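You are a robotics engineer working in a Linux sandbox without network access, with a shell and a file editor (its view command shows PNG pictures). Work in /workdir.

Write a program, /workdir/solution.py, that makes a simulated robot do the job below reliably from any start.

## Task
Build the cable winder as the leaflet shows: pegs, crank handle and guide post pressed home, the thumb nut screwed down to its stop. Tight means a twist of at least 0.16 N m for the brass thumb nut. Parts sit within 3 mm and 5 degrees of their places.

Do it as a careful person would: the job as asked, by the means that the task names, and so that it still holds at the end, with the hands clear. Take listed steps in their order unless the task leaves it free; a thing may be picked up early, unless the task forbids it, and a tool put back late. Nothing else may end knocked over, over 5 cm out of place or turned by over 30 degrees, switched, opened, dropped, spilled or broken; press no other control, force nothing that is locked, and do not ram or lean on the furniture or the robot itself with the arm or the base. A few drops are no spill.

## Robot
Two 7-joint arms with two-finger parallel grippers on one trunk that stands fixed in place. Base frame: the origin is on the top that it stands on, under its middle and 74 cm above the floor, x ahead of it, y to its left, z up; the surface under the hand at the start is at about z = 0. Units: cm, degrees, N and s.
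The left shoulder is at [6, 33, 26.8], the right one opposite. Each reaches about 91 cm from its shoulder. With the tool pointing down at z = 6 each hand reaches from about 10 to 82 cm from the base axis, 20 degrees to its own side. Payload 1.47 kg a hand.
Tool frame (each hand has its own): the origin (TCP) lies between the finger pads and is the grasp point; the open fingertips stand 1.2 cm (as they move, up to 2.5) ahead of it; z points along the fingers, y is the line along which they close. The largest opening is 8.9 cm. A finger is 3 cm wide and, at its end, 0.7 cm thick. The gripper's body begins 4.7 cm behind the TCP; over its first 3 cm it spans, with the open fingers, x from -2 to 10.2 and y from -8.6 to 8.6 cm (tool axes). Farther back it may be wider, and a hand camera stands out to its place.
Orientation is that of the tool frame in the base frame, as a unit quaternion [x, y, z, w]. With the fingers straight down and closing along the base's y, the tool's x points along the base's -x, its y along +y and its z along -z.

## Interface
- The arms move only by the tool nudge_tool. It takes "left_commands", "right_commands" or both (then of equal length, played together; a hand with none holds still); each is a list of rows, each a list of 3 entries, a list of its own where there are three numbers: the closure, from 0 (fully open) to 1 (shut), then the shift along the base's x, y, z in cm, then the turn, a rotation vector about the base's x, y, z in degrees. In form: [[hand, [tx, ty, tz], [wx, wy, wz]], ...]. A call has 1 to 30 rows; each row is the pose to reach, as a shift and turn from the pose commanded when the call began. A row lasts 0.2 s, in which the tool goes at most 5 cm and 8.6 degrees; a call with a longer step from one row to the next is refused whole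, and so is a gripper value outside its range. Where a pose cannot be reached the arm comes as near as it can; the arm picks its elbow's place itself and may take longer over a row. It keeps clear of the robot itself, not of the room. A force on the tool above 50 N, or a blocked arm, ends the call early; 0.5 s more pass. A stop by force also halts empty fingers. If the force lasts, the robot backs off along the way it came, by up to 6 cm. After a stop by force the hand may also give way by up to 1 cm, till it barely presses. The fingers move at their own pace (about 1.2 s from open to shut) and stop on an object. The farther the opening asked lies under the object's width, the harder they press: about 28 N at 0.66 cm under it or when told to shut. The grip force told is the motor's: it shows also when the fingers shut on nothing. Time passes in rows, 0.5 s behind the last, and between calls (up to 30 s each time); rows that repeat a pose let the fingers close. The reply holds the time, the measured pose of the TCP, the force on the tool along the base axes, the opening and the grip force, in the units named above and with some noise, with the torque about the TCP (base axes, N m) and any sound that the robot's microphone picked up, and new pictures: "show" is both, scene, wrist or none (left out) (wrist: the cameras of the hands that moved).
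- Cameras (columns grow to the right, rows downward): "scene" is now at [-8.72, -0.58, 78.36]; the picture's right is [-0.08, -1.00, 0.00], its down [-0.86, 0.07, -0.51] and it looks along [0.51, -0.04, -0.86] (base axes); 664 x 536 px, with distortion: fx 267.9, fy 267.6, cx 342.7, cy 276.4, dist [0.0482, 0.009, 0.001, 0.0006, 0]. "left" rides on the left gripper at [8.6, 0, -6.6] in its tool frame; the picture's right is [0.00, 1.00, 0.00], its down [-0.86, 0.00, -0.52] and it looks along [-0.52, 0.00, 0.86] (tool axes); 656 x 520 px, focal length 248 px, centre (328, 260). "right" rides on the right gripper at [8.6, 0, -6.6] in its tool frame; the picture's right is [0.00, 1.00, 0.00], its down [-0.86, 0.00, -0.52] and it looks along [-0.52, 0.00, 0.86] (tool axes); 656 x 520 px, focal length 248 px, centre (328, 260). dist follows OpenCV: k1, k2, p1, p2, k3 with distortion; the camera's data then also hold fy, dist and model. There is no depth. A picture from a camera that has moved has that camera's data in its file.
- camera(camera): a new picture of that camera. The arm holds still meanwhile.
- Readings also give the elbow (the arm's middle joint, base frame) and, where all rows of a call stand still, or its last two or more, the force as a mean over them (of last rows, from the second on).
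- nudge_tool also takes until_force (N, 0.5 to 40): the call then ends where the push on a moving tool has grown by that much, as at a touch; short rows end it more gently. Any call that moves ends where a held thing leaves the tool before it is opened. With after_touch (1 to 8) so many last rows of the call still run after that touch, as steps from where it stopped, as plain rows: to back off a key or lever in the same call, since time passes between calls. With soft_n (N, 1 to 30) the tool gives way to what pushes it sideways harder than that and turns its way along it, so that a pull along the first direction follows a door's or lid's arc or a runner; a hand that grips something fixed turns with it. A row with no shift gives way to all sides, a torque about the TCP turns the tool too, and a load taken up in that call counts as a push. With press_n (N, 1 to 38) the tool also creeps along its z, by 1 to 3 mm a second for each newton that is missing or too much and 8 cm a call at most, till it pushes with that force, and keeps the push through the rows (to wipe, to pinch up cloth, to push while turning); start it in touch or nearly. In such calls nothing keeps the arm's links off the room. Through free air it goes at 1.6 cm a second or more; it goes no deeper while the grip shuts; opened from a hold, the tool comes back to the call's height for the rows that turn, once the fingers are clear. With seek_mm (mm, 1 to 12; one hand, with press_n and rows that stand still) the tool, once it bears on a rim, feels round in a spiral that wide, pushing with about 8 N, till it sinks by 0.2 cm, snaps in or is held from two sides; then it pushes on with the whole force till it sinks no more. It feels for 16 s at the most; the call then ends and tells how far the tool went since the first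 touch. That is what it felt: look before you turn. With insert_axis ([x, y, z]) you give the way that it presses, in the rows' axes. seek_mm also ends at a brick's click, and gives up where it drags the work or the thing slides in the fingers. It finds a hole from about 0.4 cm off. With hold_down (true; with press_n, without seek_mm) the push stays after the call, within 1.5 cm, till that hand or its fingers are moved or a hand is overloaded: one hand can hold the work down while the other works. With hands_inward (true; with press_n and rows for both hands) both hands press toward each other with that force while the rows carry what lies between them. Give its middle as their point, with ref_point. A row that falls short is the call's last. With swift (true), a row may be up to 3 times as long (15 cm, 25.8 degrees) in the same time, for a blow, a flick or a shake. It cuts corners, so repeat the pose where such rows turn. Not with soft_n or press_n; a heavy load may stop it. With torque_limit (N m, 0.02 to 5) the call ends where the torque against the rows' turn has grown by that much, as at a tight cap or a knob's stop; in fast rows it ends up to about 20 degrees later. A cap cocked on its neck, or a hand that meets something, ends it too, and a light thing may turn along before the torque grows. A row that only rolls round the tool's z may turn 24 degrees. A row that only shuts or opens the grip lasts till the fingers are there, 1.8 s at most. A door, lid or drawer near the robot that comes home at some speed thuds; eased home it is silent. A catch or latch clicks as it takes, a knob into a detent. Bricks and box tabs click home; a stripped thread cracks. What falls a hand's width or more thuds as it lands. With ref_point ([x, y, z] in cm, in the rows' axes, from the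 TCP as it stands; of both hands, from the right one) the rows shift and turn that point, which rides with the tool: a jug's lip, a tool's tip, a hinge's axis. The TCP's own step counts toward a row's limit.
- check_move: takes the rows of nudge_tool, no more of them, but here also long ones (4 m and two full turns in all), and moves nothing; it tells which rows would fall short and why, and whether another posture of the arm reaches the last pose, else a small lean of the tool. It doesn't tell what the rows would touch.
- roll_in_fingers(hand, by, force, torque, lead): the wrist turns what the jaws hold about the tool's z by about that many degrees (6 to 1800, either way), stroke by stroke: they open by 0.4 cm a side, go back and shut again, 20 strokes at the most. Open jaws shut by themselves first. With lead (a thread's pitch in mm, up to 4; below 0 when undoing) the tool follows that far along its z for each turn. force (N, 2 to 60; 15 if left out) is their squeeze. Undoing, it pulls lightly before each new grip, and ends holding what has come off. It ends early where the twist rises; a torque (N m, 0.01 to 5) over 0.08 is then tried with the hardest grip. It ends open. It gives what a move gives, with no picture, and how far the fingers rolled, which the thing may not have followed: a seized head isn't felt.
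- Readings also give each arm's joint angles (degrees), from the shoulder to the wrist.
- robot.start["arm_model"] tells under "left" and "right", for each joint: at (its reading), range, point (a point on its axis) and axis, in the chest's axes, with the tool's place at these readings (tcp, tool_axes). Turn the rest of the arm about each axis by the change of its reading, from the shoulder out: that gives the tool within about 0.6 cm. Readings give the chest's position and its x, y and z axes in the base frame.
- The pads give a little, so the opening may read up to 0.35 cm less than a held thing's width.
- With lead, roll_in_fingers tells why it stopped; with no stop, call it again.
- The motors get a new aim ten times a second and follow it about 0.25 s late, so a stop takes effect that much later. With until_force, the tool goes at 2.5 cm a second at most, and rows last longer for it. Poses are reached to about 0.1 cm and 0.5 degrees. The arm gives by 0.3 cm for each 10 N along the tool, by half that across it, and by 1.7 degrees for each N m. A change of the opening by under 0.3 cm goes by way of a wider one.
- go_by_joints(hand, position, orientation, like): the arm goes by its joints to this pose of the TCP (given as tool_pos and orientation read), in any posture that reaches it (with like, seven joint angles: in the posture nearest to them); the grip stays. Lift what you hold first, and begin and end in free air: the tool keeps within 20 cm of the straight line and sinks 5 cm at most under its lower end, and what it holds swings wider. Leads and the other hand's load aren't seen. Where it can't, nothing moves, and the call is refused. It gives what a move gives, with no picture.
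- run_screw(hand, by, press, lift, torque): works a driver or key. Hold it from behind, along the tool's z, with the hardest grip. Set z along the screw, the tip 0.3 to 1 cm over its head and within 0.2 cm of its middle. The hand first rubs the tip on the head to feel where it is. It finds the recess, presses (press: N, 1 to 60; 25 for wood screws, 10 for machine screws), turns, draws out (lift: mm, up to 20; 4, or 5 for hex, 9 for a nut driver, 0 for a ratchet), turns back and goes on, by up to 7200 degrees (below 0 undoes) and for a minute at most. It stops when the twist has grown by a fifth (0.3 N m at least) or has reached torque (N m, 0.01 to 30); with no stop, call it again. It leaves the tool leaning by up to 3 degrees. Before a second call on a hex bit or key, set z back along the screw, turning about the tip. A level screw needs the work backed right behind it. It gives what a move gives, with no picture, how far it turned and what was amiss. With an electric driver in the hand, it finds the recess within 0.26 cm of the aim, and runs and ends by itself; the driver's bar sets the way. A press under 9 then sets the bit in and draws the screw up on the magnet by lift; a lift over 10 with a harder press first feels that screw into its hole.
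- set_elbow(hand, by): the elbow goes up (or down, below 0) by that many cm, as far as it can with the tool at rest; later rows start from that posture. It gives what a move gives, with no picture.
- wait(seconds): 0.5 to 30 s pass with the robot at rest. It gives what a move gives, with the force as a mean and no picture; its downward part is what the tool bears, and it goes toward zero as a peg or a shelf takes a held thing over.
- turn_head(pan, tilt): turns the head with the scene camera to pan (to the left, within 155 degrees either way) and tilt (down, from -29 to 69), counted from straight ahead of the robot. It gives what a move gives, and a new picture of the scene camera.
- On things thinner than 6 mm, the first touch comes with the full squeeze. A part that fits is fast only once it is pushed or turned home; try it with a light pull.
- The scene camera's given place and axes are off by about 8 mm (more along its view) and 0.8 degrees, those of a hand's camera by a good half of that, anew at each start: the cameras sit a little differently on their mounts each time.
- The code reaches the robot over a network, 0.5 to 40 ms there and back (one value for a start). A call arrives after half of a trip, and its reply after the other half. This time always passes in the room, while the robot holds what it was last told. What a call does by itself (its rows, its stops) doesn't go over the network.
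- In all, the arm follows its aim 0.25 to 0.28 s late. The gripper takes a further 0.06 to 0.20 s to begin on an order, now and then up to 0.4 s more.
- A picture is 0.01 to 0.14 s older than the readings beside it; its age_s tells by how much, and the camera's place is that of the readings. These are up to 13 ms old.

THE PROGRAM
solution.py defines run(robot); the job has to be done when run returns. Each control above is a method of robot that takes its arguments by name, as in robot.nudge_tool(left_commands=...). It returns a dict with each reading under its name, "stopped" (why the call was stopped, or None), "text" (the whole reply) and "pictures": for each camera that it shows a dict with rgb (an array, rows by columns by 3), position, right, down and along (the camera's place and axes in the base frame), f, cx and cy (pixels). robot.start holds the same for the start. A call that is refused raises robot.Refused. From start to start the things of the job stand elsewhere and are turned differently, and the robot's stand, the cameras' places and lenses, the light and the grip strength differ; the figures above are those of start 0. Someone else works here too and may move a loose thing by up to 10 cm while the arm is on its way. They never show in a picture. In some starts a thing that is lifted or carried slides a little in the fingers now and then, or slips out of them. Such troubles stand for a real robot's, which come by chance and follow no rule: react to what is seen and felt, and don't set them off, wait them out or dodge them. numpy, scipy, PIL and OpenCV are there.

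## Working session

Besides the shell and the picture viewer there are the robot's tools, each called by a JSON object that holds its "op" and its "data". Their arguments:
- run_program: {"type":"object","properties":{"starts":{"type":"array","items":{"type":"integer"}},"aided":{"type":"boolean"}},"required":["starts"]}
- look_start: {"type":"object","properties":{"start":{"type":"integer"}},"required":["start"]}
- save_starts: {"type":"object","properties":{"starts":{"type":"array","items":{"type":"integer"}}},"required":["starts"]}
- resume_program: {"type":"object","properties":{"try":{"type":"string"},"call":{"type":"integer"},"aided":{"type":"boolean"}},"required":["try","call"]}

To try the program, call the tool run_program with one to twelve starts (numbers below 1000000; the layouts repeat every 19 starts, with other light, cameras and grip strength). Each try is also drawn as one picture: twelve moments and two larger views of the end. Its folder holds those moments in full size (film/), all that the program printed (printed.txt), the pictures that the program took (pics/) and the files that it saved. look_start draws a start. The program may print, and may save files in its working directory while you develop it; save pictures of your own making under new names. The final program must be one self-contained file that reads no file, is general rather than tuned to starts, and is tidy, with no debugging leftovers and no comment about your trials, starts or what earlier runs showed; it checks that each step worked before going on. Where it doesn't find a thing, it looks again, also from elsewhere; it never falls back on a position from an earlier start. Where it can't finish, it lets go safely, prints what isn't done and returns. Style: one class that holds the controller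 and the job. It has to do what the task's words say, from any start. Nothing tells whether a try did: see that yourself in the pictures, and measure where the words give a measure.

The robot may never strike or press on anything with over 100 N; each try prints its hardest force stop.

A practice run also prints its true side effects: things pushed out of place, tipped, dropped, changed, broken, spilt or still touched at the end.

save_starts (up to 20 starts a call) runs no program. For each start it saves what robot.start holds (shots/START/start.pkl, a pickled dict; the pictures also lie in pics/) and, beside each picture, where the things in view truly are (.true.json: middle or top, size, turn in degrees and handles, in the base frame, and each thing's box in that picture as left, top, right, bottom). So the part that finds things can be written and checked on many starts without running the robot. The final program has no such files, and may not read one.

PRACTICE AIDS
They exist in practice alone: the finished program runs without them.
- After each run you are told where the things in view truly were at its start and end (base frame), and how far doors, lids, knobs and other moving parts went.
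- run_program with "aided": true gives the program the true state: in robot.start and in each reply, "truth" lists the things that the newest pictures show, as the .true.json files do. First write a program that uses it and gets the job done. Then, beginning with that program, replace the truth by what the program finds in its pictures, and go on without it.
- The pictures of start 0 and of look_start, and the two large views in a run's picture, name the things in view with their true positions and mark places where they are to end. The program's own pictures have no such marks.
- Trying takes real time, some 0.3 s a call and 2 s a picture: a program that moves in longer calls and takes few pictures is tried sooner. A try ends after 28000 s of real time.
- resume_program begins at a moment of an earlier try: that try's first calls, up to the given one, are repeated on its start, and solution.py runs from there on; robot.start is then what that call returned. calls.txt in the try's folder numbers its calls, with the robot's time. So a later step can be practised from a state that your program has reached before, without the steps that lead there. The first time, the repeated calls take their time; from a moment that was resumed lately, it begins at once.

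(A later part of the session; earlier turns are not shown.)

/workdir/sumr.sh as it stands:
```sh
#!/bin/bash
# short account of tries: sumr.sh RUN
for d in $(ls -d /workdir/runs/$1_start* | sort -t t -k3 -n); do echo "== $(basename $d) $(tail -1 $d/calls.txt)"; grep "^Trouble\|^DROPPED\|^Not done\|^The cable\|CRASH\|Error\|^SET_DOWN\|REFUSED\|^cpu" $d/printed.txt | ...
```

{"op": "run_program", "data": {"starts": [412,413,415,417,419,422], "aided": true}}

```text
start 412: the program ran to its end; ended at 2067 s after 1083 calls; force stops 0; side effects: none; picture: runs/044_start412/film.png
truly, at the start (base frame, cm): winder foot middle [25.1, -1.7, 5.8], turned -85.0 degrees; orange bearing ring middle [10.6, 2.5, 0.6], turned 106.0 degrees; blue disc middle [17.2, 21.0, 1.6], turned 112.0 degrees; yellow disc middle [36.1, 24.4, 1.3], turned -107.0 degrees; winding peg middle [14.7, -11.1, 2.7], turned 174.0 degrees; winding peg middle [26.5, -31.5, 2.7], turned 42.0 degrees; winding peg middle [39.0, -16.6, 2.7], turned -52.0 degrees; brass thumb nut middle [27.0, 15.7, 0.7], turned 78.0 degrees; red crank handle middle [11.8, 8.8, 2.7], turned 32.0 degrees; black guide post middle [9.9, -15.2, 3.6], turned 100.0 degrees; peg block middle [26.5, -19.5, 0.9], turned -90.0 degrees; cable winder leaflet middle [58.2, 6.3, 13.3], turned -90.0 degrees; black fuse cap middle [36.5, 33.5, 1.3], turned 90.0 degrees; ceramic fuse middle [37.8, 40.5, 2.0], turned 90.0 degrees
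truly, at the end (base frame, cm): winder foot middle [25.0, -1.7, 5.8], turned -85.0 degrees; blue disc middle [24.9, 0.7, 4.6], turned 97.0 degrees; yellow disc middle [24.9, 0.7, 8.9], turned -84.0 degrees; winding peg middle [25.2, -2.3, 5.9], turned -156.0 degrees; winding peg middle [21.9, 0.3, 5.9], turned 14.0 degrees; winding peg middle [27.9, 1.0, 5.9], turned -18.0 degrees; brass thumb nut middle [24.8, 0.7, 10.9], turned 84.0 degrees; red crank handle middle [22.7, -2.0, 10.4], turned 158.0 degrees; black guide post middle [25.5, -7.7, 4.2], turned -29.0 degrees; silver battery charger middle [34.8, 56.0, 3.4], turned 90.0 degrees; green blanking plug middle [34.8, 47.0, 2.4], turned 90.0 degrees; purple cell middle [38.9, 46.5, 3.5], turned -90.0 degrees; plug block middle [37.8, 61.0, 1.8], turned -90.0 degrees; purple cell middle [42.7, 46.5, 3.5], turned 90.0 degrees; charging bar leaflet middle [57.8, 59.0, 13.3], turned -90.0 degrees; black fuse cap middle [36.5, 33.5, 1.3], turned 90.0 degrees
p
   1076 t2055 nudge l 3 [24.85, -9.28, 8.2] F [0.0, 0.1, 0.7] w 2.77 0.2 e47  
   1077 t2057 nudge l 7 [24.79, -9.03, 16.94] F [0.6, -0.4, 0.3] w 2.77 0.0 e51  
   1078 t2058 nudge l 1 [24.84, -9.02, 16.95] F [-0.3, -1.3, -0.6] w 2.77 0.0 e51 show=wrist  
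  * is_seated ('post', True, array([-0.01,  0.01,  0.07,  0.  ])) ['0.72/106']
The post is mounted.
  * complete [24.82  0.81] -84.9 spool -82.8 ['0.72/106']
FINISH 
RECOVER 
   1079 t2060 nudge l 3 [24.84, -9.02, 16.94] F [0.4, -0.1, -0.1] w 2.77 0.0 e51  
   1080 t2060 nudge l 1 [24.87, -9.04, 17.45] F [-1.1, 1.3, 0.1] w 2.77 0.0 e51  
   1082 t2065 nudge l 20 [35.88, 38.15, 26.12] F [0.3, -0.8, -0.5] w 2.77 0.1 e48  
   1083 t2067 nudge l 10 [30.02, 55.95, 29.7] F [0.4, -0.5, 0.7] w 2.77 0.1 e44  
The cable winder is built.
cpu 383

start 413: the program ran to its end; ended at 1651 s after 781 calls; force stops 0; side effects: none; picture: runs/044_start413/film.png
truly, at the start (base frame, cm): winder foot middle [28.7, -5.0, 5.8], turned -87.0 degrees; orange bearing ring middle [42.8, 4.7, 0.6], turned 150.0 degrees; blue disc middle [30.4, 16.2, 1.6], turned -64.0 degrees; yellow disc middle [44.5, 16.7, 1.3], turned -114.0 degrees; winding peg middle [19.5, -11.9, 2.7], turned 143.0 degrees; winding peg middle [22.6, -18.5, 2.7], turned -18.0 degrees; winding peg middle [16.4, -27.0, 2.7], turned -59.0 degrees; winding peg middle [11.4, -15.8, 2.7], turned -50.0 degrees; brass thumb nut middle [40.6, -7.4, 0.7], turned 14.0 degrees; red crank handle middle [41.2, -21.4, 2.7], turned -143.0 degrees; black guide post middle [41.6, -15.5, 3.6], turned 165.0 degrees; cable winder leaflet middle [62.4, -4.0, 13.3], turned -90.0 degrees; peg block middle [31.5, -24.5, 0.9], turned -90.0 degrees; light switch rocker middle [73.5, -47.0, 45.3], turned to 7.0 degrees (shut -7.0, open 7.0); black fuse cap middle [41.5, 28.5, 1.3], turned 90.0 degrees
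truly, at the end (base frame, cm): winder foot middle [28.7, -5.0, 5.8], turned -87.0 degrees; blue disc middle [28.6, -2.6, 4.6], turned -88.0 degrees; yellow disc middle [28.6, -2.6, 8.9], turned -87.0 degrees; winding peg middle [25.6, -2.7, 5.9], turned 124.0 degrees; winding peg middle [28.8, -5.6, 5.9], turned -4.0 degrees; winding peg middle [28.5, 0.4, 5.9], turned 150.0 degrees; winding peg middle [31.6, -2.5, 5.9], turned -15.0 degrees; brass thumb nut middle [28.6, -2.6, 10.9], turned 31.0 degrees; red crank handle middle [26.3, -5.1, 10.4], turned 3.0 degrees; black guide post middle [29.0, -11.0, 4.2], turned 80.0 degrees; silver battery charger middle [39.8, 51.0, 3.4], turned 90.0 degrees; plug block middle [42.8, 56.0, 1.8], turned -90.0 degrees; green blanking plug middle [39.8, 42.0, 2.4], turned 90.0 degrees; purple cell middle [43.9, 41.5, 3.5], turned -90.0 degrees; purple cell middle [47.7, 41.5, 3.5], turned 90.0 degrees; ceramic fuse middle [42.8, 35.5, 2.0], turned 90.0 degrees
truly, parts that move: light switch rocker turns from -7 (shut) to 7 (open) degrees: 7 at the start, 7 to 7 on the way, 7 at the end
0 nudge r 8 [30.76, -11.26, 8.08] F [-1.2, -2.5, 12.1] w 1.81 19.3 e55 press_n=13  snap
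   775 t1642 nudge r 3 [30.75, -11.27, 8.08] F [-0.5, -0.8, -0.2] w 2.77 0.0 e55  
   776 t1644 nudge r 7 [30.63, -11.34, 16.98] F [0.5, 0.4, 0.1] w 2.77 0.0 e56  
   777 t1645 nudge r 1 [30.64, -11.3, 16.99] F [0.9, -0.3, 0.8] w 2.77 0.0 e56 show=wrist  
  * is_seated ('post', True, array([0.  , 0.03, 0.05, 0.  ])) ['0.76/107']
The post is mounted.
  * complete [28.43 -2.53] -86.9 spool -87.3 ['0.76/107']
FINISH 
RECOVER 
   778 t1646 nudge r 3 [30.64, -11.3, 16.99] F [0.7, -0.6, -0.9] w 2.77 0.1 e56  
   779 t1647 nudge r 1 [30.62, -11.31, 17.57] F [-0.2, 0.4, -0.6] w 2.77 0.2 e56  
   781 t1651 nudge r 15 [29.93, -56.15, 29.93] F [-0.6, -0.2, 0.1] w 2.77 0.1 e54  
The cable winder is built.
cpu 357

start 415: the program ran to its end; ended at 1542 s after 782 calls; force stops 0; side effects: none; picture: runs/044_start415/film.png
truly, at the start (base frame, cm): winder foot middle [16.9, 3.4, 5.8], turned 152.0 degrees; orange bearing ring middle [30.1, 1.6, 0.6], turned 88.0 degrees; blue disc middle [23.4, 23.4, 1.6], turned 171.0 degrees; yellow disc middle [38.0, 14.8, 1.3], turned -89.0 degrees; winding peg middle [8.5, -19.3, 2.7], turned -56.0 degrees; winding peg middle [38.1, -2.2, 2.7], turned -8.0 degrees; winding peg middle [42.6, -28.6, 2.7], turned 89.0 degrees; winding peg middle [13.5, -27.2, 2.7], turned 49.0 degrees; brass thumb nut middle [33.2, -6.5, 0.7], turned -126.0 degrees; red crank handle middle [37.5, -23.3, 2.7], turned -179.0 degrees; black guide post middle [34.4, -0.2, 3.6], turned -3.0 degrees; cable winder leaflet middle [55.3, -4.0, 13.3], turned -92.0 degrees; black fuse cap middle [36.5, 33.5, 1.3], turned 90.0 degrees; peg block middle [26.5, -19.5, 0.9], turned -90.0 degrees; ceramic fuse middle [37.8, 40.5, 2.0],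 turned 90.0 degrees; purple cell middle [42.7, 46.5, 3.5], turned 90.0 degrees
truly, at the end (base frame, cm): winder foot middle [16.9, 3.4, 5.8], turned 152.0 degrees; blue disc middle [19.1, 2.3, 4.6], turned 152.0 degrees; yellow disc middle [38.0, 14.8, 1.3], turned -89.0 degrees; winding peg middle [21.7, 0.9, 5.9], turned -103.0 degrees; winding peg middle [17.7, -0.3, 5.9], turned -63.0 degrees; winding peg middle [16.4, 3.7, 5.9], turned 155.0 degrees; winding peg middle [7.7, 6.4, 0.7], turned -25.0 degrees; brass thumb nut middle [33.2, -6.5, 0.7], turned -126.0 degrees; red crank handle middle [37.5, -23.3, 2.7], turned -179.0 degrees; black guide post middle [34.4, -0.2, 3.6], turned -3.0 degrees; silver battery charger middle [34.8, 56.0, 3.4], turned 90.0 degrees; green blanking plug middle [34.8, 47.0, 2.4], turned 90.0 degrees; purple cell middle [38.9, 46.5, 3.5], turned -90.0 degrees; plug block middle [37.8, 61.0, 1.8], turned -90.0 degrees; purple cell middle [42.7, 46.5, 3.5], turned 90.0 degrees; ceramic fuse middle [37.8, 40.5, 2.0], turned 90.0 degrees
 0.0, 0.0] w 2.0 0.0 e55 show=wrist  
  * track_part [6.68 4.1  0.7 ] ['0.75', '0.60'] ['0.60/108']
   776 t1530 nudge r 1 [8.86, 8.72, 4.82] F [-0.2, -0.1, 1.0] w 2.0 0.1 e55 until_force=6  
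   777 t1532 nudge r 1 [8.89, 8.76, 3.55] F [-0.2, 1.0, 0.2] w 2.0 0.0 e55 until_force=6 stopped in row 1 (right hand): the force on the tool changed by as muc 
Trouble: the right hand touched something on its way down.
FINISH 
RECOVER 
   778 t1533 nudge r 3 [8.88, 8.76, 3.55] F [-1.1, 0.4, 0.6] w 2.0 0.1 e55  
   779 t1536 nudge r 10 [8.81, 8.81, 17.53] F [-0.2, -0.5, -0.3] w 2.0 0.2 e57  
   781 t1540 nudge r 20 [34.79, -45.71, 27.41] F [0.1, 0.2, -0.5] w 2.0 0.1 e49  
   782 t1542 nudge r 5 [30.1, -55.95, 30.04] F [0.6, -0.5, -1.0] w 2.0 0.0 e48  
Not done: peg, yellow, nut, handle, post
cpu 260

start 417: the program ran to its end; ended at 1711 s after 845 calls; force stops 0; side effects: none; picture: runs/044_start417/film.png
truly, at the start (base frame, cm): winder foot middle [30.6, -4.4, 5.8], turned -2.0 degrees; orange bearing ring middle [43.5, -10.4, 0.6], turned 83.0 degrees; blue disc middle [24.8, 11.0, 1.6], turned 161.0 degrees; yellow disc middle [38.0, 12.3, 1.3], turned -19.0 degrees; winding peg middle [46.9, -5.3, 2.7], turned -84.0 degrees; winding peg middle [27.9, -12.7, 2.7], turned -55.0 degrees; winding peg middle [18.2, -19.2, 2.7], turned 177.0 degrees; winding peg middle [46.1, -31.2, 2.7], turned 125.0 degrees; brass thumb nut middle [37.4, -14.0, 0.7], turned 65.0 degrees; red crank handle middle [28.9, -24.4, 3.5], turned 105.0 degrees; black guide post middle [31.6, -12.6, 3.6], turned 14.0 degrees; cable winder leaflet middle [62.2, -2.2, 13.3], turned -88.0 degrees; black fuse cap middle [41.5, 28.5, 1.3], turned 90.0 degrees; peg block middle [31.5, -24.5, 0.9], turned -90.0 degrees; ceramic fuse middle [42.8, 35.5, 2.0], turned 90.0 degrees; purple cell middle [43.9, 41.5, 3.5], turned -90.0 degrees
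truly, at the end (base frame, cm): winder foot middle [30.6, -4.4, 5.8], turned -2.0 degrees; blue disc middle [28.2, -4.3, 4.6], turned 176.0 degrees; yellow disc middle [28.2, -4.3, 8.9], turned -4.0 degrees; winding peg middle [25.2, -4.0, 5.9], turned 79.0 degrees; winding peg middle [28.4, -1.3, 5.9], turned -171.0 degrees; winding peg middle [28.0, -7.3, 5.9], turned -174.0 degrees; winding peg middle [31.2, -4.5, 5.8], turned 164.0 degrees; brass thumb nut middle [28.2, -4.3, 10.9], turned 83.0 degrees; red crank handle middle [30.4, -6.9, 10.4], turned -162.0 degrees; black guide post middle [36.6, -4.6, 4.2], turned -72.0 degrees; silver battery charger middle [39.8, 51.0, 3.4], turned 90.0 degrees; plug block middle [42.8, 56.0, 1.8], turned -90.0 degrees; green blanking plug middle [39.8, 42.0, 2.4], turned 90.0 degrees; purple cell middle [43.9, 41.5, 3.5], turned -90.0 degrees; purple cell middle [47.7, 41.5, 3.5], turned 90.0 degrees; ceramic fuse middle [42.8, 35.5, 2.0], turned 90.0 degrees
_n=13  snap
   838 t1700 nudge r 3 [37.07, -3.11, 8.17] F [0.6, -0.9, 0.5] w 2.75 0.1 e47  
   839 t1702 nudge r 7 [36.87, -3.27, 17.06] F [-0.7, 0.3, -0.3] w 2.75 0.1 e51  
   840 t1703 nudge r 1 [36.88, -3.28, 17.02] F [0.3, -0.2, -0.1] w 2.75 0.0 e50 show=wrist  
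  * is_seated ('post', True, array([0.  , 0.  , 0.03, 0.  ])) ['0.94/105']
The post is mounted.
  * complete [28.02 -4.45] -2.0 spool -3.3 ['0.94/105']
FINISH 
RECOVER 
   841 t1705 nudge r 3 [36.88, -3.28, 17.02] F [0.7, 0.3, -0.9] w 2.75 0.0 e50  
   842 t1706 nudge r 1 [36.99, -3.32, 17.49] F [-0.3, -0.3, 0.9] w 2.75 0.2 e51  
   844 t1710 nudge r 20 [31.91, -52.05, 28.91] F [0.0, -0.5, 0.6] w 2.75 0.0 e54  
   845 t1712 nudge r 3 [30.05, -55.85, 29.98] F [0.7, 0.4, -0.7] w 2.75 0.0 e54  
The cable winder is built.
cpu 208

start 419: the program ran to its end; ended at 1418 s after 674 calls; force stops 0; side effects: none; picture: runs/044_start419/film.png
truly, at the start (base frame, cm): winder foot middle [22.6, -1.8, 5.8], turned -97.0 degrees; orange bearing ring middle [34.1, 7.3, 0.6], turned 159.0 degrees; blue disc middle [18.8, 15.5, 1.6], turned 9.0 degrees; yellow disc middle [42.1, 17.7, 1.3], turned -140.0 degrees; winding peg middle [14.3, -22.8, 2.7], turned 157.0 degrees; winding peg middle [43.1, -17.7, 2.7], turned -173.0 degrees; winding peg middle [28.8, -13.1, 2.7], turned 119.0 degrees; winding peg middle [24.2, -33.8, 2.7], turned -85.0 degrees; brass thumb nut middle [47.4, -11.5, 0.7], turned -162.0 degrees; red crank handle middle [45.2, -30.3, 2.7], turned -128.0 degrees; black guide post middle [42.1, -11.6, 3.6], turned -120.0 degrees; cable winder leaflet middle [62.4, -4.0, 13.3], turned -90.0 degrees; black fuse cap middle [41.5, 28.5, 1.3], turned 90.0 degrees; peg block middle [31.5, -24.5, 0.9], turned -90.0 degrees; ceramic fuse middle [42.8, 35.5, 2.0], turned 90.0 degrees; purple cell middle [43.9, 41.5, 3.5], turned -90.0 degrees
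truly, at the end (base frame, cm): winder foot middle [22.6, -1.8, 5.8], turned -97.0 degrees; blue disc middle [22.9, 0.6, 4.6], turned -6.0 degrees; yellow disc middle [22.9, 0.6, 8.9], turned -97.0 degrees; winding peg middle [25.9, 0.3, 5.9], turned -140.0 degrees; winding peg middle [22.6, -2.4, 5.8], turned 110.0 degrees; winding peg middle [19.9, 0.9, 5.9], turned 20.0 degrees; brass thumb nut middle [22.9, 0.6, 10.9], turned -130.0 degrees; red crank handle middle [20.2, -1.5, 10.4], turned -26.0 degrees; black guide post middle [21.8, -7.7, 4.2], turned -14.0 degrees; silver battery charger middle [39.8, 51.0, 3.4], turned 90.0 degrees; plug block middle [42.8, 56.0, 1.8], turned -90.0 degrees; green blanking plug middle [39.8, 42.0, 2.4], turned 90.0 degrees; purple cell middle [43.9, 41.5, 3.5], turned -90.0 degrees; purple cell middle [47.7, 41.5, 3.5], turned 90.0 degrees; ceramic fuse middle [42.8, 35.5, 2.0], turned 90.0 degrees; charging bar leaflet middle [62.8, 54.0, 13.3], turned -90.0 degrees
 667 t1406 nudge r 8 [23.37, -8.38, 8.23] F [0.5, 0.5, 11.7] w 1.75 17.3 e56 press_n=13  snap
   668 t1408 nudge r 3 [23.38, -8.39, 8.23] F [0.1, 0.1, -0.7] w 2.81 0.0 e56  
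   669 t1410 nudge r 7 [23.14, -8.62, 16.96] F [-0.3, 0.0, 0.3] w 2.81 0.0 e56  
   670 t1411 nudge r 1 [23.14, -8.61, 16.93] F [-0.3, -0.3, 0.0] w 2.81 0.0 e56 show=wrist  
  * is_seated ('post', True, array([0.01, 0.02, 0.12, 0.  ])) ['0.91/106']
The post is mounted.
  * complete [22.78  0.7 ] -97.3 spool -96.5 ['0.91/106']
FINISH 
RECOVER 
   671 t1412 nudge r 3 [23.14, -8.6, 17.04] F [0.0, -0.1, -0.7] w 2.81 0.3 e56  
   672 t1413 nudge r 1 [23.12, -8.63, 17.48] F [-1.0, -0.7, 0.2] w 2.81 0.0 e56  
   674 t1418 nudge r 18 [30.38, -55.84, 29.96] F [0.0, 0.1, 0.8] w 2.81 0.0 e53  
The cable winder is built.
cpu 179

start 422: the program ran to its end; ended at 1503 s after 663 calls; force stops 0; side effects: none; picture: runs/044_start422/film.png
truly, at the start (base frame, cm): winder foot middle [25.1, 1.1, 5.8], turned -100.0 degrees; orange bearing ring middle [46.2, 2.9, 0.6], turned -130.0 degrees; blue disc middle [26.1, 23.3, 1.6], turned 0.0 degrees; yellow disc middle [43.4, 13.3, 1.3], turned 123.0 degrees; winding peg middle [36.8, -3.4, 2.7], turned 94.0 degrees; winding peg middle [23.1, -36.9, 2.7], turned -179.0 degrees; winding peg middle [43.4, -4.6, 2.7], turned 159.0 degrees; winding peg middle [13.0, -8.9, 2.7], turned -87.0 degrees; brass thumb nut middle [17.8, -12.9, 0.7], turned 176.0 degrees; red crank handle middle [13.2, -15.4, 2.7], turned -4.0 degrees; black guide post middle [45.8, -24.6, 3.6], turned -134.0 degrees; cable winder leaflet middle [62.3, 0.6, 13.3], turned -92.0 degrees; black fuse cap middle [41.5, 33.5, 1.3], turned 90.0 degrees; ceramic fuse middle [42.8, 40.5, 2.0], turned 90.0 degrees; peg block middle [31.5, -19.5, 0.9], turned -90.0 degrees; purple cell middle [43.9, 46.5, 3.5], turned -90.0 degrees
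truly, at the end (base frame, cm): winder foot middle [25.1, 1.1, 5.8], turned -100.0 degrees; blue disc middle [25.5, 3.4, 4.6], turned -12.0 degrees; yellow disc middle [43.4, 13.3, 1.3], turned 123.0 degrees; winding peg middle [22.6, 4.1, 5.9], turned 115.0 degrees; winding peg middle [38.9, -19.4, 0.7], turned 177.0 degrees; winding peg middle [23.3, -22.5, 0.7], turned -5.0 degrees; winding peg middle [28.5, 2.8, 5.9], turned -100.0 degrees; brass thumb nut middle [17.8, -12.9, 0.7], turned 176.0 degrees; red crank handle middle [13.2, -15.4, 2.7], turned -4.0 degrees; black guide post middle [45.8, -24.6, 3.6], turned -134.0 degrees; silver battery charger middle [39.8, 56.0, 3.4], turned 90.0 degrees; green blanking plug middle [39.8, 47.0, 2.4], turned 90.0 degrees; purple cell middle [43.9, 46.5, 3.5], turned -90.0 degrees; plug block middle [42.8, 61.0, 1.8], turned -90.0 degrees; purple cell middle [47.7, 46.5, 3.5], turned 90.0 degrees; black fuse cap middle [41.5, 33.5, 1.3], turned 90.0 degrees
 [0.0, -0.5, 0.6] w 2.42 0.2 e56  
   656 t1492 nudge l 6 [23.3, -20.44, 17.53] F [-1.5, 0.7, -0.4] w 2.42 0.0 e50  
   657 t1493 nudge l 1 [23.29, -20.42, 17.53] F [-0.1, -0.6, 0.4] w 2.42 0.1 e50 show=wrist  
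  * track_part [ 23.04 -25.1    0.7 ] ['0.81'] ['0.81/102']
   658 t1495 nudge l 9 [23.26, -20.3, 14.95] F [-0.7, 1.2, 0.1] w 2.42 0.0 e44 until_force=6  
Trouble: the left hand fell short.
FINISH 
RECOVER 
   659 t1496 nudge l 3 [23.25, -20.29, 14.94] F [0.8, -0.3, 0.3] w 2.42 0.1 e44  
   660 t1497 nudge l 2 [23.35, -20.27, 17.47] F [0.1, 0.1, 0.4] w 2.42 0.1 e47  
   662 t1502 nudge l 20 [34.94, 45.42, 27.3] F [0.1, -0.5, 0.8] w 2.42 0.0 e52  
   663 t1503 nudge l 6 [30.03, 55.92, 30.04] F [0.4, -0.6, -0.1] w 2.42 0.0 e55  
Not done: peg, peg, yellow, nut, handle, post
cpu 1170
```

```bash
cd /workdir && ./sumr.sh 044 | grep -v "test drop"
```

```text
== 044_start412 1083 2067.3 s nudge_tool
      1 DROPPED peg aim [ 19.53 -17.13  -0.  ] true [ 19.5 -17.6   0.7] block edge dist 2.0
      1 DROPPED peg aim [18.06 -7.34  0.  ] true [18.1 -7.4  0.7] foot edge dist 2.6
      1 Trouble: the right hand touched something on its way down.
      1 Trouble: the left hand touched something on its way down.
      2 SET_DOWN 
      1 DROPPED peg aim [32.33 -6.    0.  ] true [32.4 -6.3  0.7] foot edge dist 2.0
      1 SET_DOWN 
      1 Trouble: the nut isn't where it was.
      1 DROPPED handle aim [ 18.86 -21.86  -0.  ] true [ 18.9 -22.2   0.8] block edge dist 2.6
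      3 Trouble: no handle is found within reach.
      1 SET_DOWN 
      1 DROPPED post aim [ 33.55 -21.15  -0.  ] true [ 33.3 -21.5   0.9] block edge dist 1.8
      1 SET_DOWN 
      1 The cable winder is built.
      1 cpu 383
   seeks 2, aligns 20
== 044_start413 781 1650.8 s nudge_tool
      1 DROPPED peg aim [20.48  0.22  0.  ] true [20.5  0.1  0.7] foot edge dist 3.1
      1 DROPPED peg aim [ 29.87 -15.52   0.  ] true [ 29.9 -15.8   0.7] foot edge dist 3.0
      1 Trouble: the left hand fell short.
      1 SET_DOWN 
      1 DROPPED peg aim [ 24.75 -20.16  -0.  ] true [ 24.7 -20.2   0.7] block edge dist 1.8
      1 Trouble: the peg isn't where it was.
      1 SET_DOWN 
      1 DROPPED handle aim [ 23.42 -24.08  -0.  ] true [ 23.8 -23.4   0.8] block edge dist 2.7
      1 SET_DOWN 
      1 DROPPED post aim [36.4 -6.3  0. ] true [36.6 -5.6  0.9] foot edge dist 3.0
      1 The cable winder is built.
      1 cpu 357
   seeks 1, aligns 21
== 044_start415 782 1541.7 s nudge_tool
      1 DROPPED peg aim [ 34.11 -22.19  -0.  ] true [ 34.  -23.1   0.7] block edge dist 2.5
      1 SET_DOWN 
      1 DROPPED peg aim [ 33.55 -17.27  -0.  ] true [ 33.5 -18.2   0.7] block edge dist 2.0
      2 SET_DOWN 
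      1 DROPPED peg aim [8.11 7.21 0.  ] true [7.7 6.4 0.7] foot edge dist 1.6
     10 Trouble: the right hand touched something on its way down.
      1 Not done: peg, yellow, nut, handle, post
      1 cpu 260
   seeks 0, aligns 10
== 044_start417 845 1711.5 s nudge_tool
      1 DROPPED peg aim [ 38.93 -26.36  -0.  ] true [ 38.8 -27.4   0.7] block edge dist 2.3
      1 DROPPED peg aim [ 23.75 -21.32  -0.  ] true [ 23.7 -21.5   0.7] block edge dist 2.7
      2 SET_DOWN 
      1 DROPPED peg aim [ 38.84 -21.88  -0.  ] true [ 38.8 -22.4   0.7] block edge dist 2.4
      1 SET_DOWN 
      1 Trouble: the right hand was stopped in row 9 (right hand): the held thing left the tool; the commanded pose is now the measured one.
      2 SET_DOWN 
      1 DROPPED handle aim [41.01 -5.87  0.  ] true [41.3 -6.5  0.8] foot edge dist 2.9
      1 SET_DOWN 
      1 Trouble: the handle isn't where it was.
      1 DROPPED post aim [ 30.93 -34.11  -0.  ] true [ 30.3 -33.7   0.9] block edge dist 2.4
      1 SET_DOWN 
      1 The cable winder is built.
      1 cpu 208
   seeks 2, aligns 20
== 044_start419 674 1417.5 s nudge_tool
      1 DROPPED peg aim [30.51  0.6   0.  ] true [30.4 -0.3  0.7] foot edge dist 2.8
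      1 DROPPED peg aim [ 23.19 -23.21  -0.  ] true [ 23.3 -23.2   0.7] block edge dist 3.2
      1 SET_DOWN 
      1 DROPPED peg aim [28.74 -6.32  0.  ] true [28.6 -6.8  0.7] foot edge dist 1.8
      1 SET_DOWN 
      1 DROPPED handle aim [ 38.86 -25.6   -0.  ] true [ 39.5 -24.5   0.8] block edge dist 3.0
      1 DROPPED post aim [ 33.34 -34.54  -0.  ] true [ 32.8 -34.5   0.9] block edge dist 3.2
      1 SET_DOWN 
      1 The cable winder is built.
      1 cpu 179
   seeks 4, aligns 20
== 044_start422 663 1503.2 s nudge_tool
      1 DROPPED peg aim [ 23.71 -21.34  -0.  ] true [ 23.3 -22.5   0.7] block edge dist 3.2
      1 DROPPED peg aim [ 38.71 -18.71  -0.  ] true [ 38.9 -19.4   0.7] block edge dist 2.4
      9 Trouble: the left hand fell short.
      1 Not done: peg, peg, yellow, nut, handle, post
      1 cpu 1170
   seeks 1, aligns 8
```

```bash
cd /workdir && ls && wc -l src/*.py && md5sum solution.py v/solution_043.py && cat runs/044_start422/printed.txt | head -80
```

```text
build.py
cams.py
e1.py
e10.py
e2.py
e3.py
e4.py
e5.py
e6.py
e7.py
e8.py
e9.py
ed.py
lst.py
mont.py
mont2.py
pics
runs
shots
solution.py
src
src_019
src_021
src_025
src_026
src_027
src_030
src_035
src_039
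src_043
start0
sumr.sh
sumv.sh
t1.py
t10.py
t11.py
t12.py
t13.py
t14.py
t15.py
t16.py
t17.py
t18.py
t19.py
t2.py
t20.py
t21.py
t22.py
t23.py
t24.py
t25.py
t26.py
t27.py
t28.py
t29.py
t3.py
t30.py
t31.py
t32.py
t33.py
t34.py
t35.py
t36.py
t37.py
t38.py
t39.py
t4.py
t40.py
t41.py
t42.py
t43.py
t44.py
t45.py
t46.py
t47.py
t48.py
t49.py
t5.py
t50.py
t51.py
t52.py
t53.py
t6.py
t7.py
t8.py
t9.py
unused.py
v
    22 src/data.py
    77 src/devbase.py
    50 src/dims.py
   395 src/p1_vision.py
   303 src/p2_find.py
   224 src/p3_plan.py
   751 src/p4_job.py
    48 src/probe.py
    34 src/replay.py
    33 src/rl.py
    50 src/surv.py
  1987 total
0ce4fd4f752db8aaa27c9c72950eb7de  solution.py
47335c1f404089e7c2775b9a2ccafdf7  v/solution_043.py
RECOVER 
   1 t1 nudge r 3 [36.05, -15.32, 39.65] F [-0.2, 0.8, 0.9] w 8.88 0.1 e55  
   2 t2 nudge r 1 [36.05, -15.32, 39.65] F [-0.7, 1.2, -0.2] w 8.88 0.0 e55  
   3 t3 nudge l 3 [44.19, 13.73, 29.41] F [1.0, 0.1, 1.2] w 8.89 0.0 e56  
   4 t4 nudge l 1 [44.19, 13.73, 29.41] F [0.4, 1.1, 0.2] w 8.89 0.1 e56  
SURVEY 
   6 t9 nudge l 20 [41.81, 39.41, 29.73] F [0.4, 0.4, 0.4] w 8.89 0.1 e54  
   7 t13 nudge l 18 [30.07, 56.08, 30.04] F [0.7, -0.7, 0.5] w 8.89 0.2 e53  
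   9 t16 nudge r 8 [24.0, -11.54, 23.11] F [-0.4, 0.1, -0.3] w 0.55 0.0 e56  
   10 t17 nudge r 1 [24.01, -11.54, 23.14] F [-0.4, 0.4, 0.3] w 0.55 0.1 e56 show=wrist  
   12 t20 nudge r 16 [37.87, -1.55, 22.78] F [-0.8, 0.1, 0.5] w 0.55 0.1 e56  
   13 t21 nudge r 1 [37.86, -1.56, 22.78] F [-0.3, 0.6, -0.3] w 0.55 0.0 e56 show=wrist  
   15 t25 nudge r 18 [40.14, -19.43, 23.1] F [-0.3, 0.0, -0.1] w 0.55 0.0 e54  
   16 t26 nudge r 1 [40.14, -19.42, 23.1] F [0.1, -0.6, -0.5] w 0.55 0.1 e54 show=wrist  
   18 t30 nudge r 18 [27.95, -27.59, 23.0] F [-0.4, -0.5, -0.5] w 0.55 0.0 e49  
   19 t31 nudge r 1 [27.96, -27.58, 23.01] F [0.3, 0.4, -0.1] w 0.55 0.1 e49 show=wrist  
   21 t34 nudge r 12 [29.98, -55.97, 29.85] F [0.7, -0.9, 0.2] w 0.55 0.0 e53  
   23 t40 nudge l 20 [35.61, 28.91, 26.19] F [0.5, -0.3, 0.1] w 0.54 0.0 e49  
   24 t44 nudge l 18 [24.12, 8.32, 23.11] F [-0.5, 0.2, 0.4] w 0.54 0.1 e53  
   25 t44 nudge l 1 [24.12, 8.34, 23.11] F [0.1, -0.5, -0.3] w 0.54 0.0 e54 show=wrist  
   27 t48 nudge l 16 [37.96, -1.46, 22.97] F [0.4, -1.0, 0.3] w 0.54 0.2 e56  
   28 t49 nudge l 1 [37.95, -1.46, 22.98] F [0.9, -0.3, 0.4] w 0.54 0.0 e56 show=wrist  
   30 t53 nudge l 18 [39.97, 16.54, 22.98] F [-0.5, -0.5, 0.4] w 0.54 0.1 e54  
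   31 t54 nudge l 1 [39.98, 16.53, 22.99] F [-0.1, -0.2, -1.0] w 0.54 0.1 e54 show=wrist  
   33 t58 nudge l 18 [28.02, 24.47, 23.1] F [-0.3, 0.2, 0.1] w 0.54 0.1 e51  
   34 t59 nudge l 1 [28.03, 24.46, 23.11] F [-0.2, 0.0, -0.9] w 0.54 0.1 e51 show=wrist  
  * is_seated ('ring', False, array([-0.  , -0.01, -0.05,  0.  ])) ['0.14/475']
  * take_stock missing ['peg']; block[ 31.47 -19.56  -0.  ] blue[26.11 23.26 -0.  ] yellow[43.4  13.29  0.  ] ring[46.23  2.83 -0.  ] nut[ 17.74 -12.98  -0.  ] post[ 45.85 -24.63   0.  ] handle[ 13.11 -15.55   0.  ] peg[12.96 -8.95  0.  ] peg[43.35 -4.64  0.  ] peg[36.79 -3.51  0.  ] ['0.13/424']
   36 t90 nudge l 7 [30.09, 6.53, 22.85] F [0.2, 0.6, -0.3] w 0.54 0.1 e57  
   37 t91 nudge l 1 [30.08, 6.52, 22.83] F [0.4, 0.3, -0.3] w 0.54 0.1 e57 show=wrist  
   39 t96 nudge l 20 [37.94, 11.4, 22.96] F [0.5, 0.5, 0.3] w 0.54 0.0 e55  
   40 t100 nudge l 17 [43.94, 17.45, 23.06] F [0.1, -0.8, 0.2] w 0.54 0.2 e55  
   41 t100 nudge l 1 [43.92, 17.44, 23.05] F [0.4, 0.1, -0.6] w 0.54 0.1 e55 show=wrist  
   43 t104 nudge l 14 [31.95, 33.24, 23.01] F [0.7, -0.5, -0.3] w 0.54 0.0 e42  
   44 t104 nudge l 1 [31.94, 33.36, 23.0] F [-0.2, -0.4, -0.2] w 0.54 0.1 e42 show=wrist  
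   46 t107 nudge l 10 [24.2, 17.39, 23.0] F [-0.5, -0.3, 0.1] w 0.54 0.0 e37  
   47 t108 nudge l 1 [24.21, 17.39, 23.01] F [0.7, 0.0, 0.9] w 0.54 0.1 e37 show=wrist  
   49 t111 nudge l 14 [29.9, 55.91, 29.89] F [1.3, -0.6, -0.6] w 0.54 0.1 e54  
   51 t116 nudge r 19 [30.03, 0.3, 23.47] F [-0.7, -0.2, -0.3] w 0.55 0.1 e56  
   52 t116 nudge r 1 [30.05, 0.28, 23.47] F [-0.4, -0.1, -1.3] w 0.55 0.0 e56 show=wrist  
   54 t121 nudge r 20 [37.75, -4.46, 22.82] F [-0.9, -0.4, 0.5] w 0.55 0.0 e56  
   55 t125 nudge r 18 [44.12, -10.62, 23.03] F [-0.2, 0.5, -0.4] w 0.55 0.0 e56  
   56 t126 nudge r 1 [44.11, -10.59, 23.06] F [0.6, 0.3, -0.2] w 0.55 0.0 e56 show=wrist  
   58 t129 nudge r 13 [31.91, -26.57, 22.94] F [0.2, 0.2, -0.4] w 0.55 0.2 e48  
   59 t130 nudge r 1 [31.93, -26.55, 22.95] F [-0.9, 0.9, -0.4] w 0.55 0.1 e48 show=wrist  
   61 t133 nudge r 12 [23.96, -10.49, 23.11] F [0.3, -0.2, -0.2] w 0.55 0.0 e39  
   62 t133 nudge r 1 [23.96, -10.49, 23.11] F [0.2, 0.0, 0.3] w 0.55 0.0 e39 show=wrist  
  * is_seated ('ring', False, array([ 0.01, -0.01, -0.04,  0.  ])) ['0.14/1035']
  * take_stock missing []; block[ 31.49 -19.52  -0.  ] blue[26.12 23.24 -0.  ] yellow[43.39 13.28 -0.  ] ring[46.21  2.83 -0.  ] post[ 45.86 -24.61   0.  ] nut[ 17.77 -12.97  -0.  ] handle[ 13.17 -15.52  -0.  ] peg[13.01 -8.93  0.  ] peg[43.35 -4.62  0.  ] peg[36.8  -3.49  0.  ] peg[ 23.09 -37.04   0.  ] ['0.27/391']
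PICK right ring at [46.21  2.83 -0.  ] tilt -18 swing -101 cost 1.2
   65 t158 nudge r 18 [46.55, 2.59, 17.34] F [0.1, -0.2, 0.1] w 4.54 0.1 e50  
   66 t159 nudge r 1 [46.56, 2.55, 17.35] F [-0.8, -0.1, 0.4] w 4.54 0.1 e50 show=wrist  
  * track_part [46.22  2.76 -0.  ] ['0.80'] ['0.80/85']
   67 t164 nudge r 9 [46.37, 2.4, 4.99] F [-0.2, -0.4, 0.6] w 4.54 0.0 e46 until_force=6  
   68 t165 nudge r 1 [46.35, 2.41, 5.0] F [0.3, -0.3, 1.1] w 4.54 0.0 e46 show=wrist  
  * track_part [46.2   2.83 -0.  ] ['0.96'] ['0.96/85']
   69 t166 nudge r 1 [46.35, 2.47, 4.6] F [-0.2, -0.1, 0.4] w 4.54 0.0 e46 until_force=6  
   70 t167 nudge r 1 [46.4, 2.55, 3.79] F [0.9, 1.2, -0.2] w 4.54 0.1 e45 until_force=6  
   71 t167 nudge r 1 [46.45, 2.55, 3.04] F [0.3, 0.5, 0.1] w 4.54 0.0 e45 until_force=6  
   72 t169 nudge r 3 [46.42, 2.56, 3.07] F [0.6, 1.2, 0.2] w 2.67 27.2 e44  
   73 t170 nudge r 1 [46.42, 2.56, 3.07] F [0.0, 0.2, -0.3] w 2.67 27.0 e44 show=wrist  
  * track_hold ring [ 0.67 -0.01  3.01] [-0.31  0.   -0.95] first 0.68 best 0.68 TRUE [ 0.43 -0.06  2.46] tilt 0/0 err [ 0.06  0.04 -0.01] ['0.68/84']
   74 t172 nudge r 10 [46.3, 2.52, 17.63] F [0.5, -0.6, -0.1] w 2.67 27.0 e51  
MOUNT right ring at [25.52  3.41  4.9 ] tilt -18 swing -102 cost 0.0
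   76 t175 nudge r 9 [25.92, 3.26, 17.42] F [0.3, 0.1, 0.3] w 2.67 27.2 e54  
   77 t176 nudge r 1 [25.93, 3.24, 17.41] F [-0.9, 0.6, 0.2] w 2.67 27.2 e54 show=wrist  
  * track_hold ring [0.69 0.09 2.97] [-0.33 -0.   -0.94] first 0.74 best 0.74 TRUE [0.44 0.08 2.5 ] tilt 1/2 err [ 0.06  0.01 -0.08] ['0.74/74']
  * track_winder [25.46  3.46] -99.9 spool [0. 0.] -100.1 ['0.97/243']
   78 t177 nudge r 1 [25.78, 3.25, 16.23] F [-0.2, 0.2, -0.3] w 2.67 27.2 e54 until_force=6  
   79 t177 nudge r 1 [25.74, 3.25, 15.62] F [0.2, 0.1, 0.7] w 2.67 27.4 e54 until_force=6  
   80 t178 nudge r 1 [25.75, 3.24, 15.62] F [0.4, 0.0, 0.4] w 2.67 27.3 e54 show=wrist  
  * track_hold ring [0.7  0.04 2.99] [-0.34  0.   -0.94] first 0.73 best 0.73 TRUE [0.41 0.03 2.42] tilt 2/0 err [0.09 0.02 0.01] ['0.73/77']
  * track_winder [25.46  3.46] -99.9 spool [0. 0.] -100.1 ['0.94/236']
   81 t179 nudge r 1 [25.78, 3.29, 15.27] F [-0.3, -0.1, -0.7] w 2.67 26.9 e54 until_force=6  
   82 t180 nudge r 1 [25.68, 3.27, 15.18] F [0.2, 0.1, -0.7] w 2.67 27.3 e54 until_force=6  
   83 t180 nudge r 1 [25.68, 3.3, 14.93] F [0.8, 1.1, -0.1] w 2.67 27.5 e54 until_force=6  
   84 t181 nudge r 1 [25.81, 3.26, 14.93] F [-0.3, -0.6, -1.1] w 2.67 27.1 e54 until_force=6  
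   85 t182 nudge r 14 [25.9, 3.26, 14.56] F [-0.8, -0.5, 1.6] w 2.67 27.2 e54 until_force=4 stopped in row 5 (right hand): the force on the tool changed by as muc 
   86 t194 nudge r 2 [25.84, 3.19, 7.39] F [0.2, 0.2, -0.5] w 2.67 26.7 e54 press_n=4 seek_mm=3  
   87 t195 nudge r 3 [25.84, 3.19, 7.39] F [0.1, 0.6, 0.2] w 3.67 0.0 e53  
```

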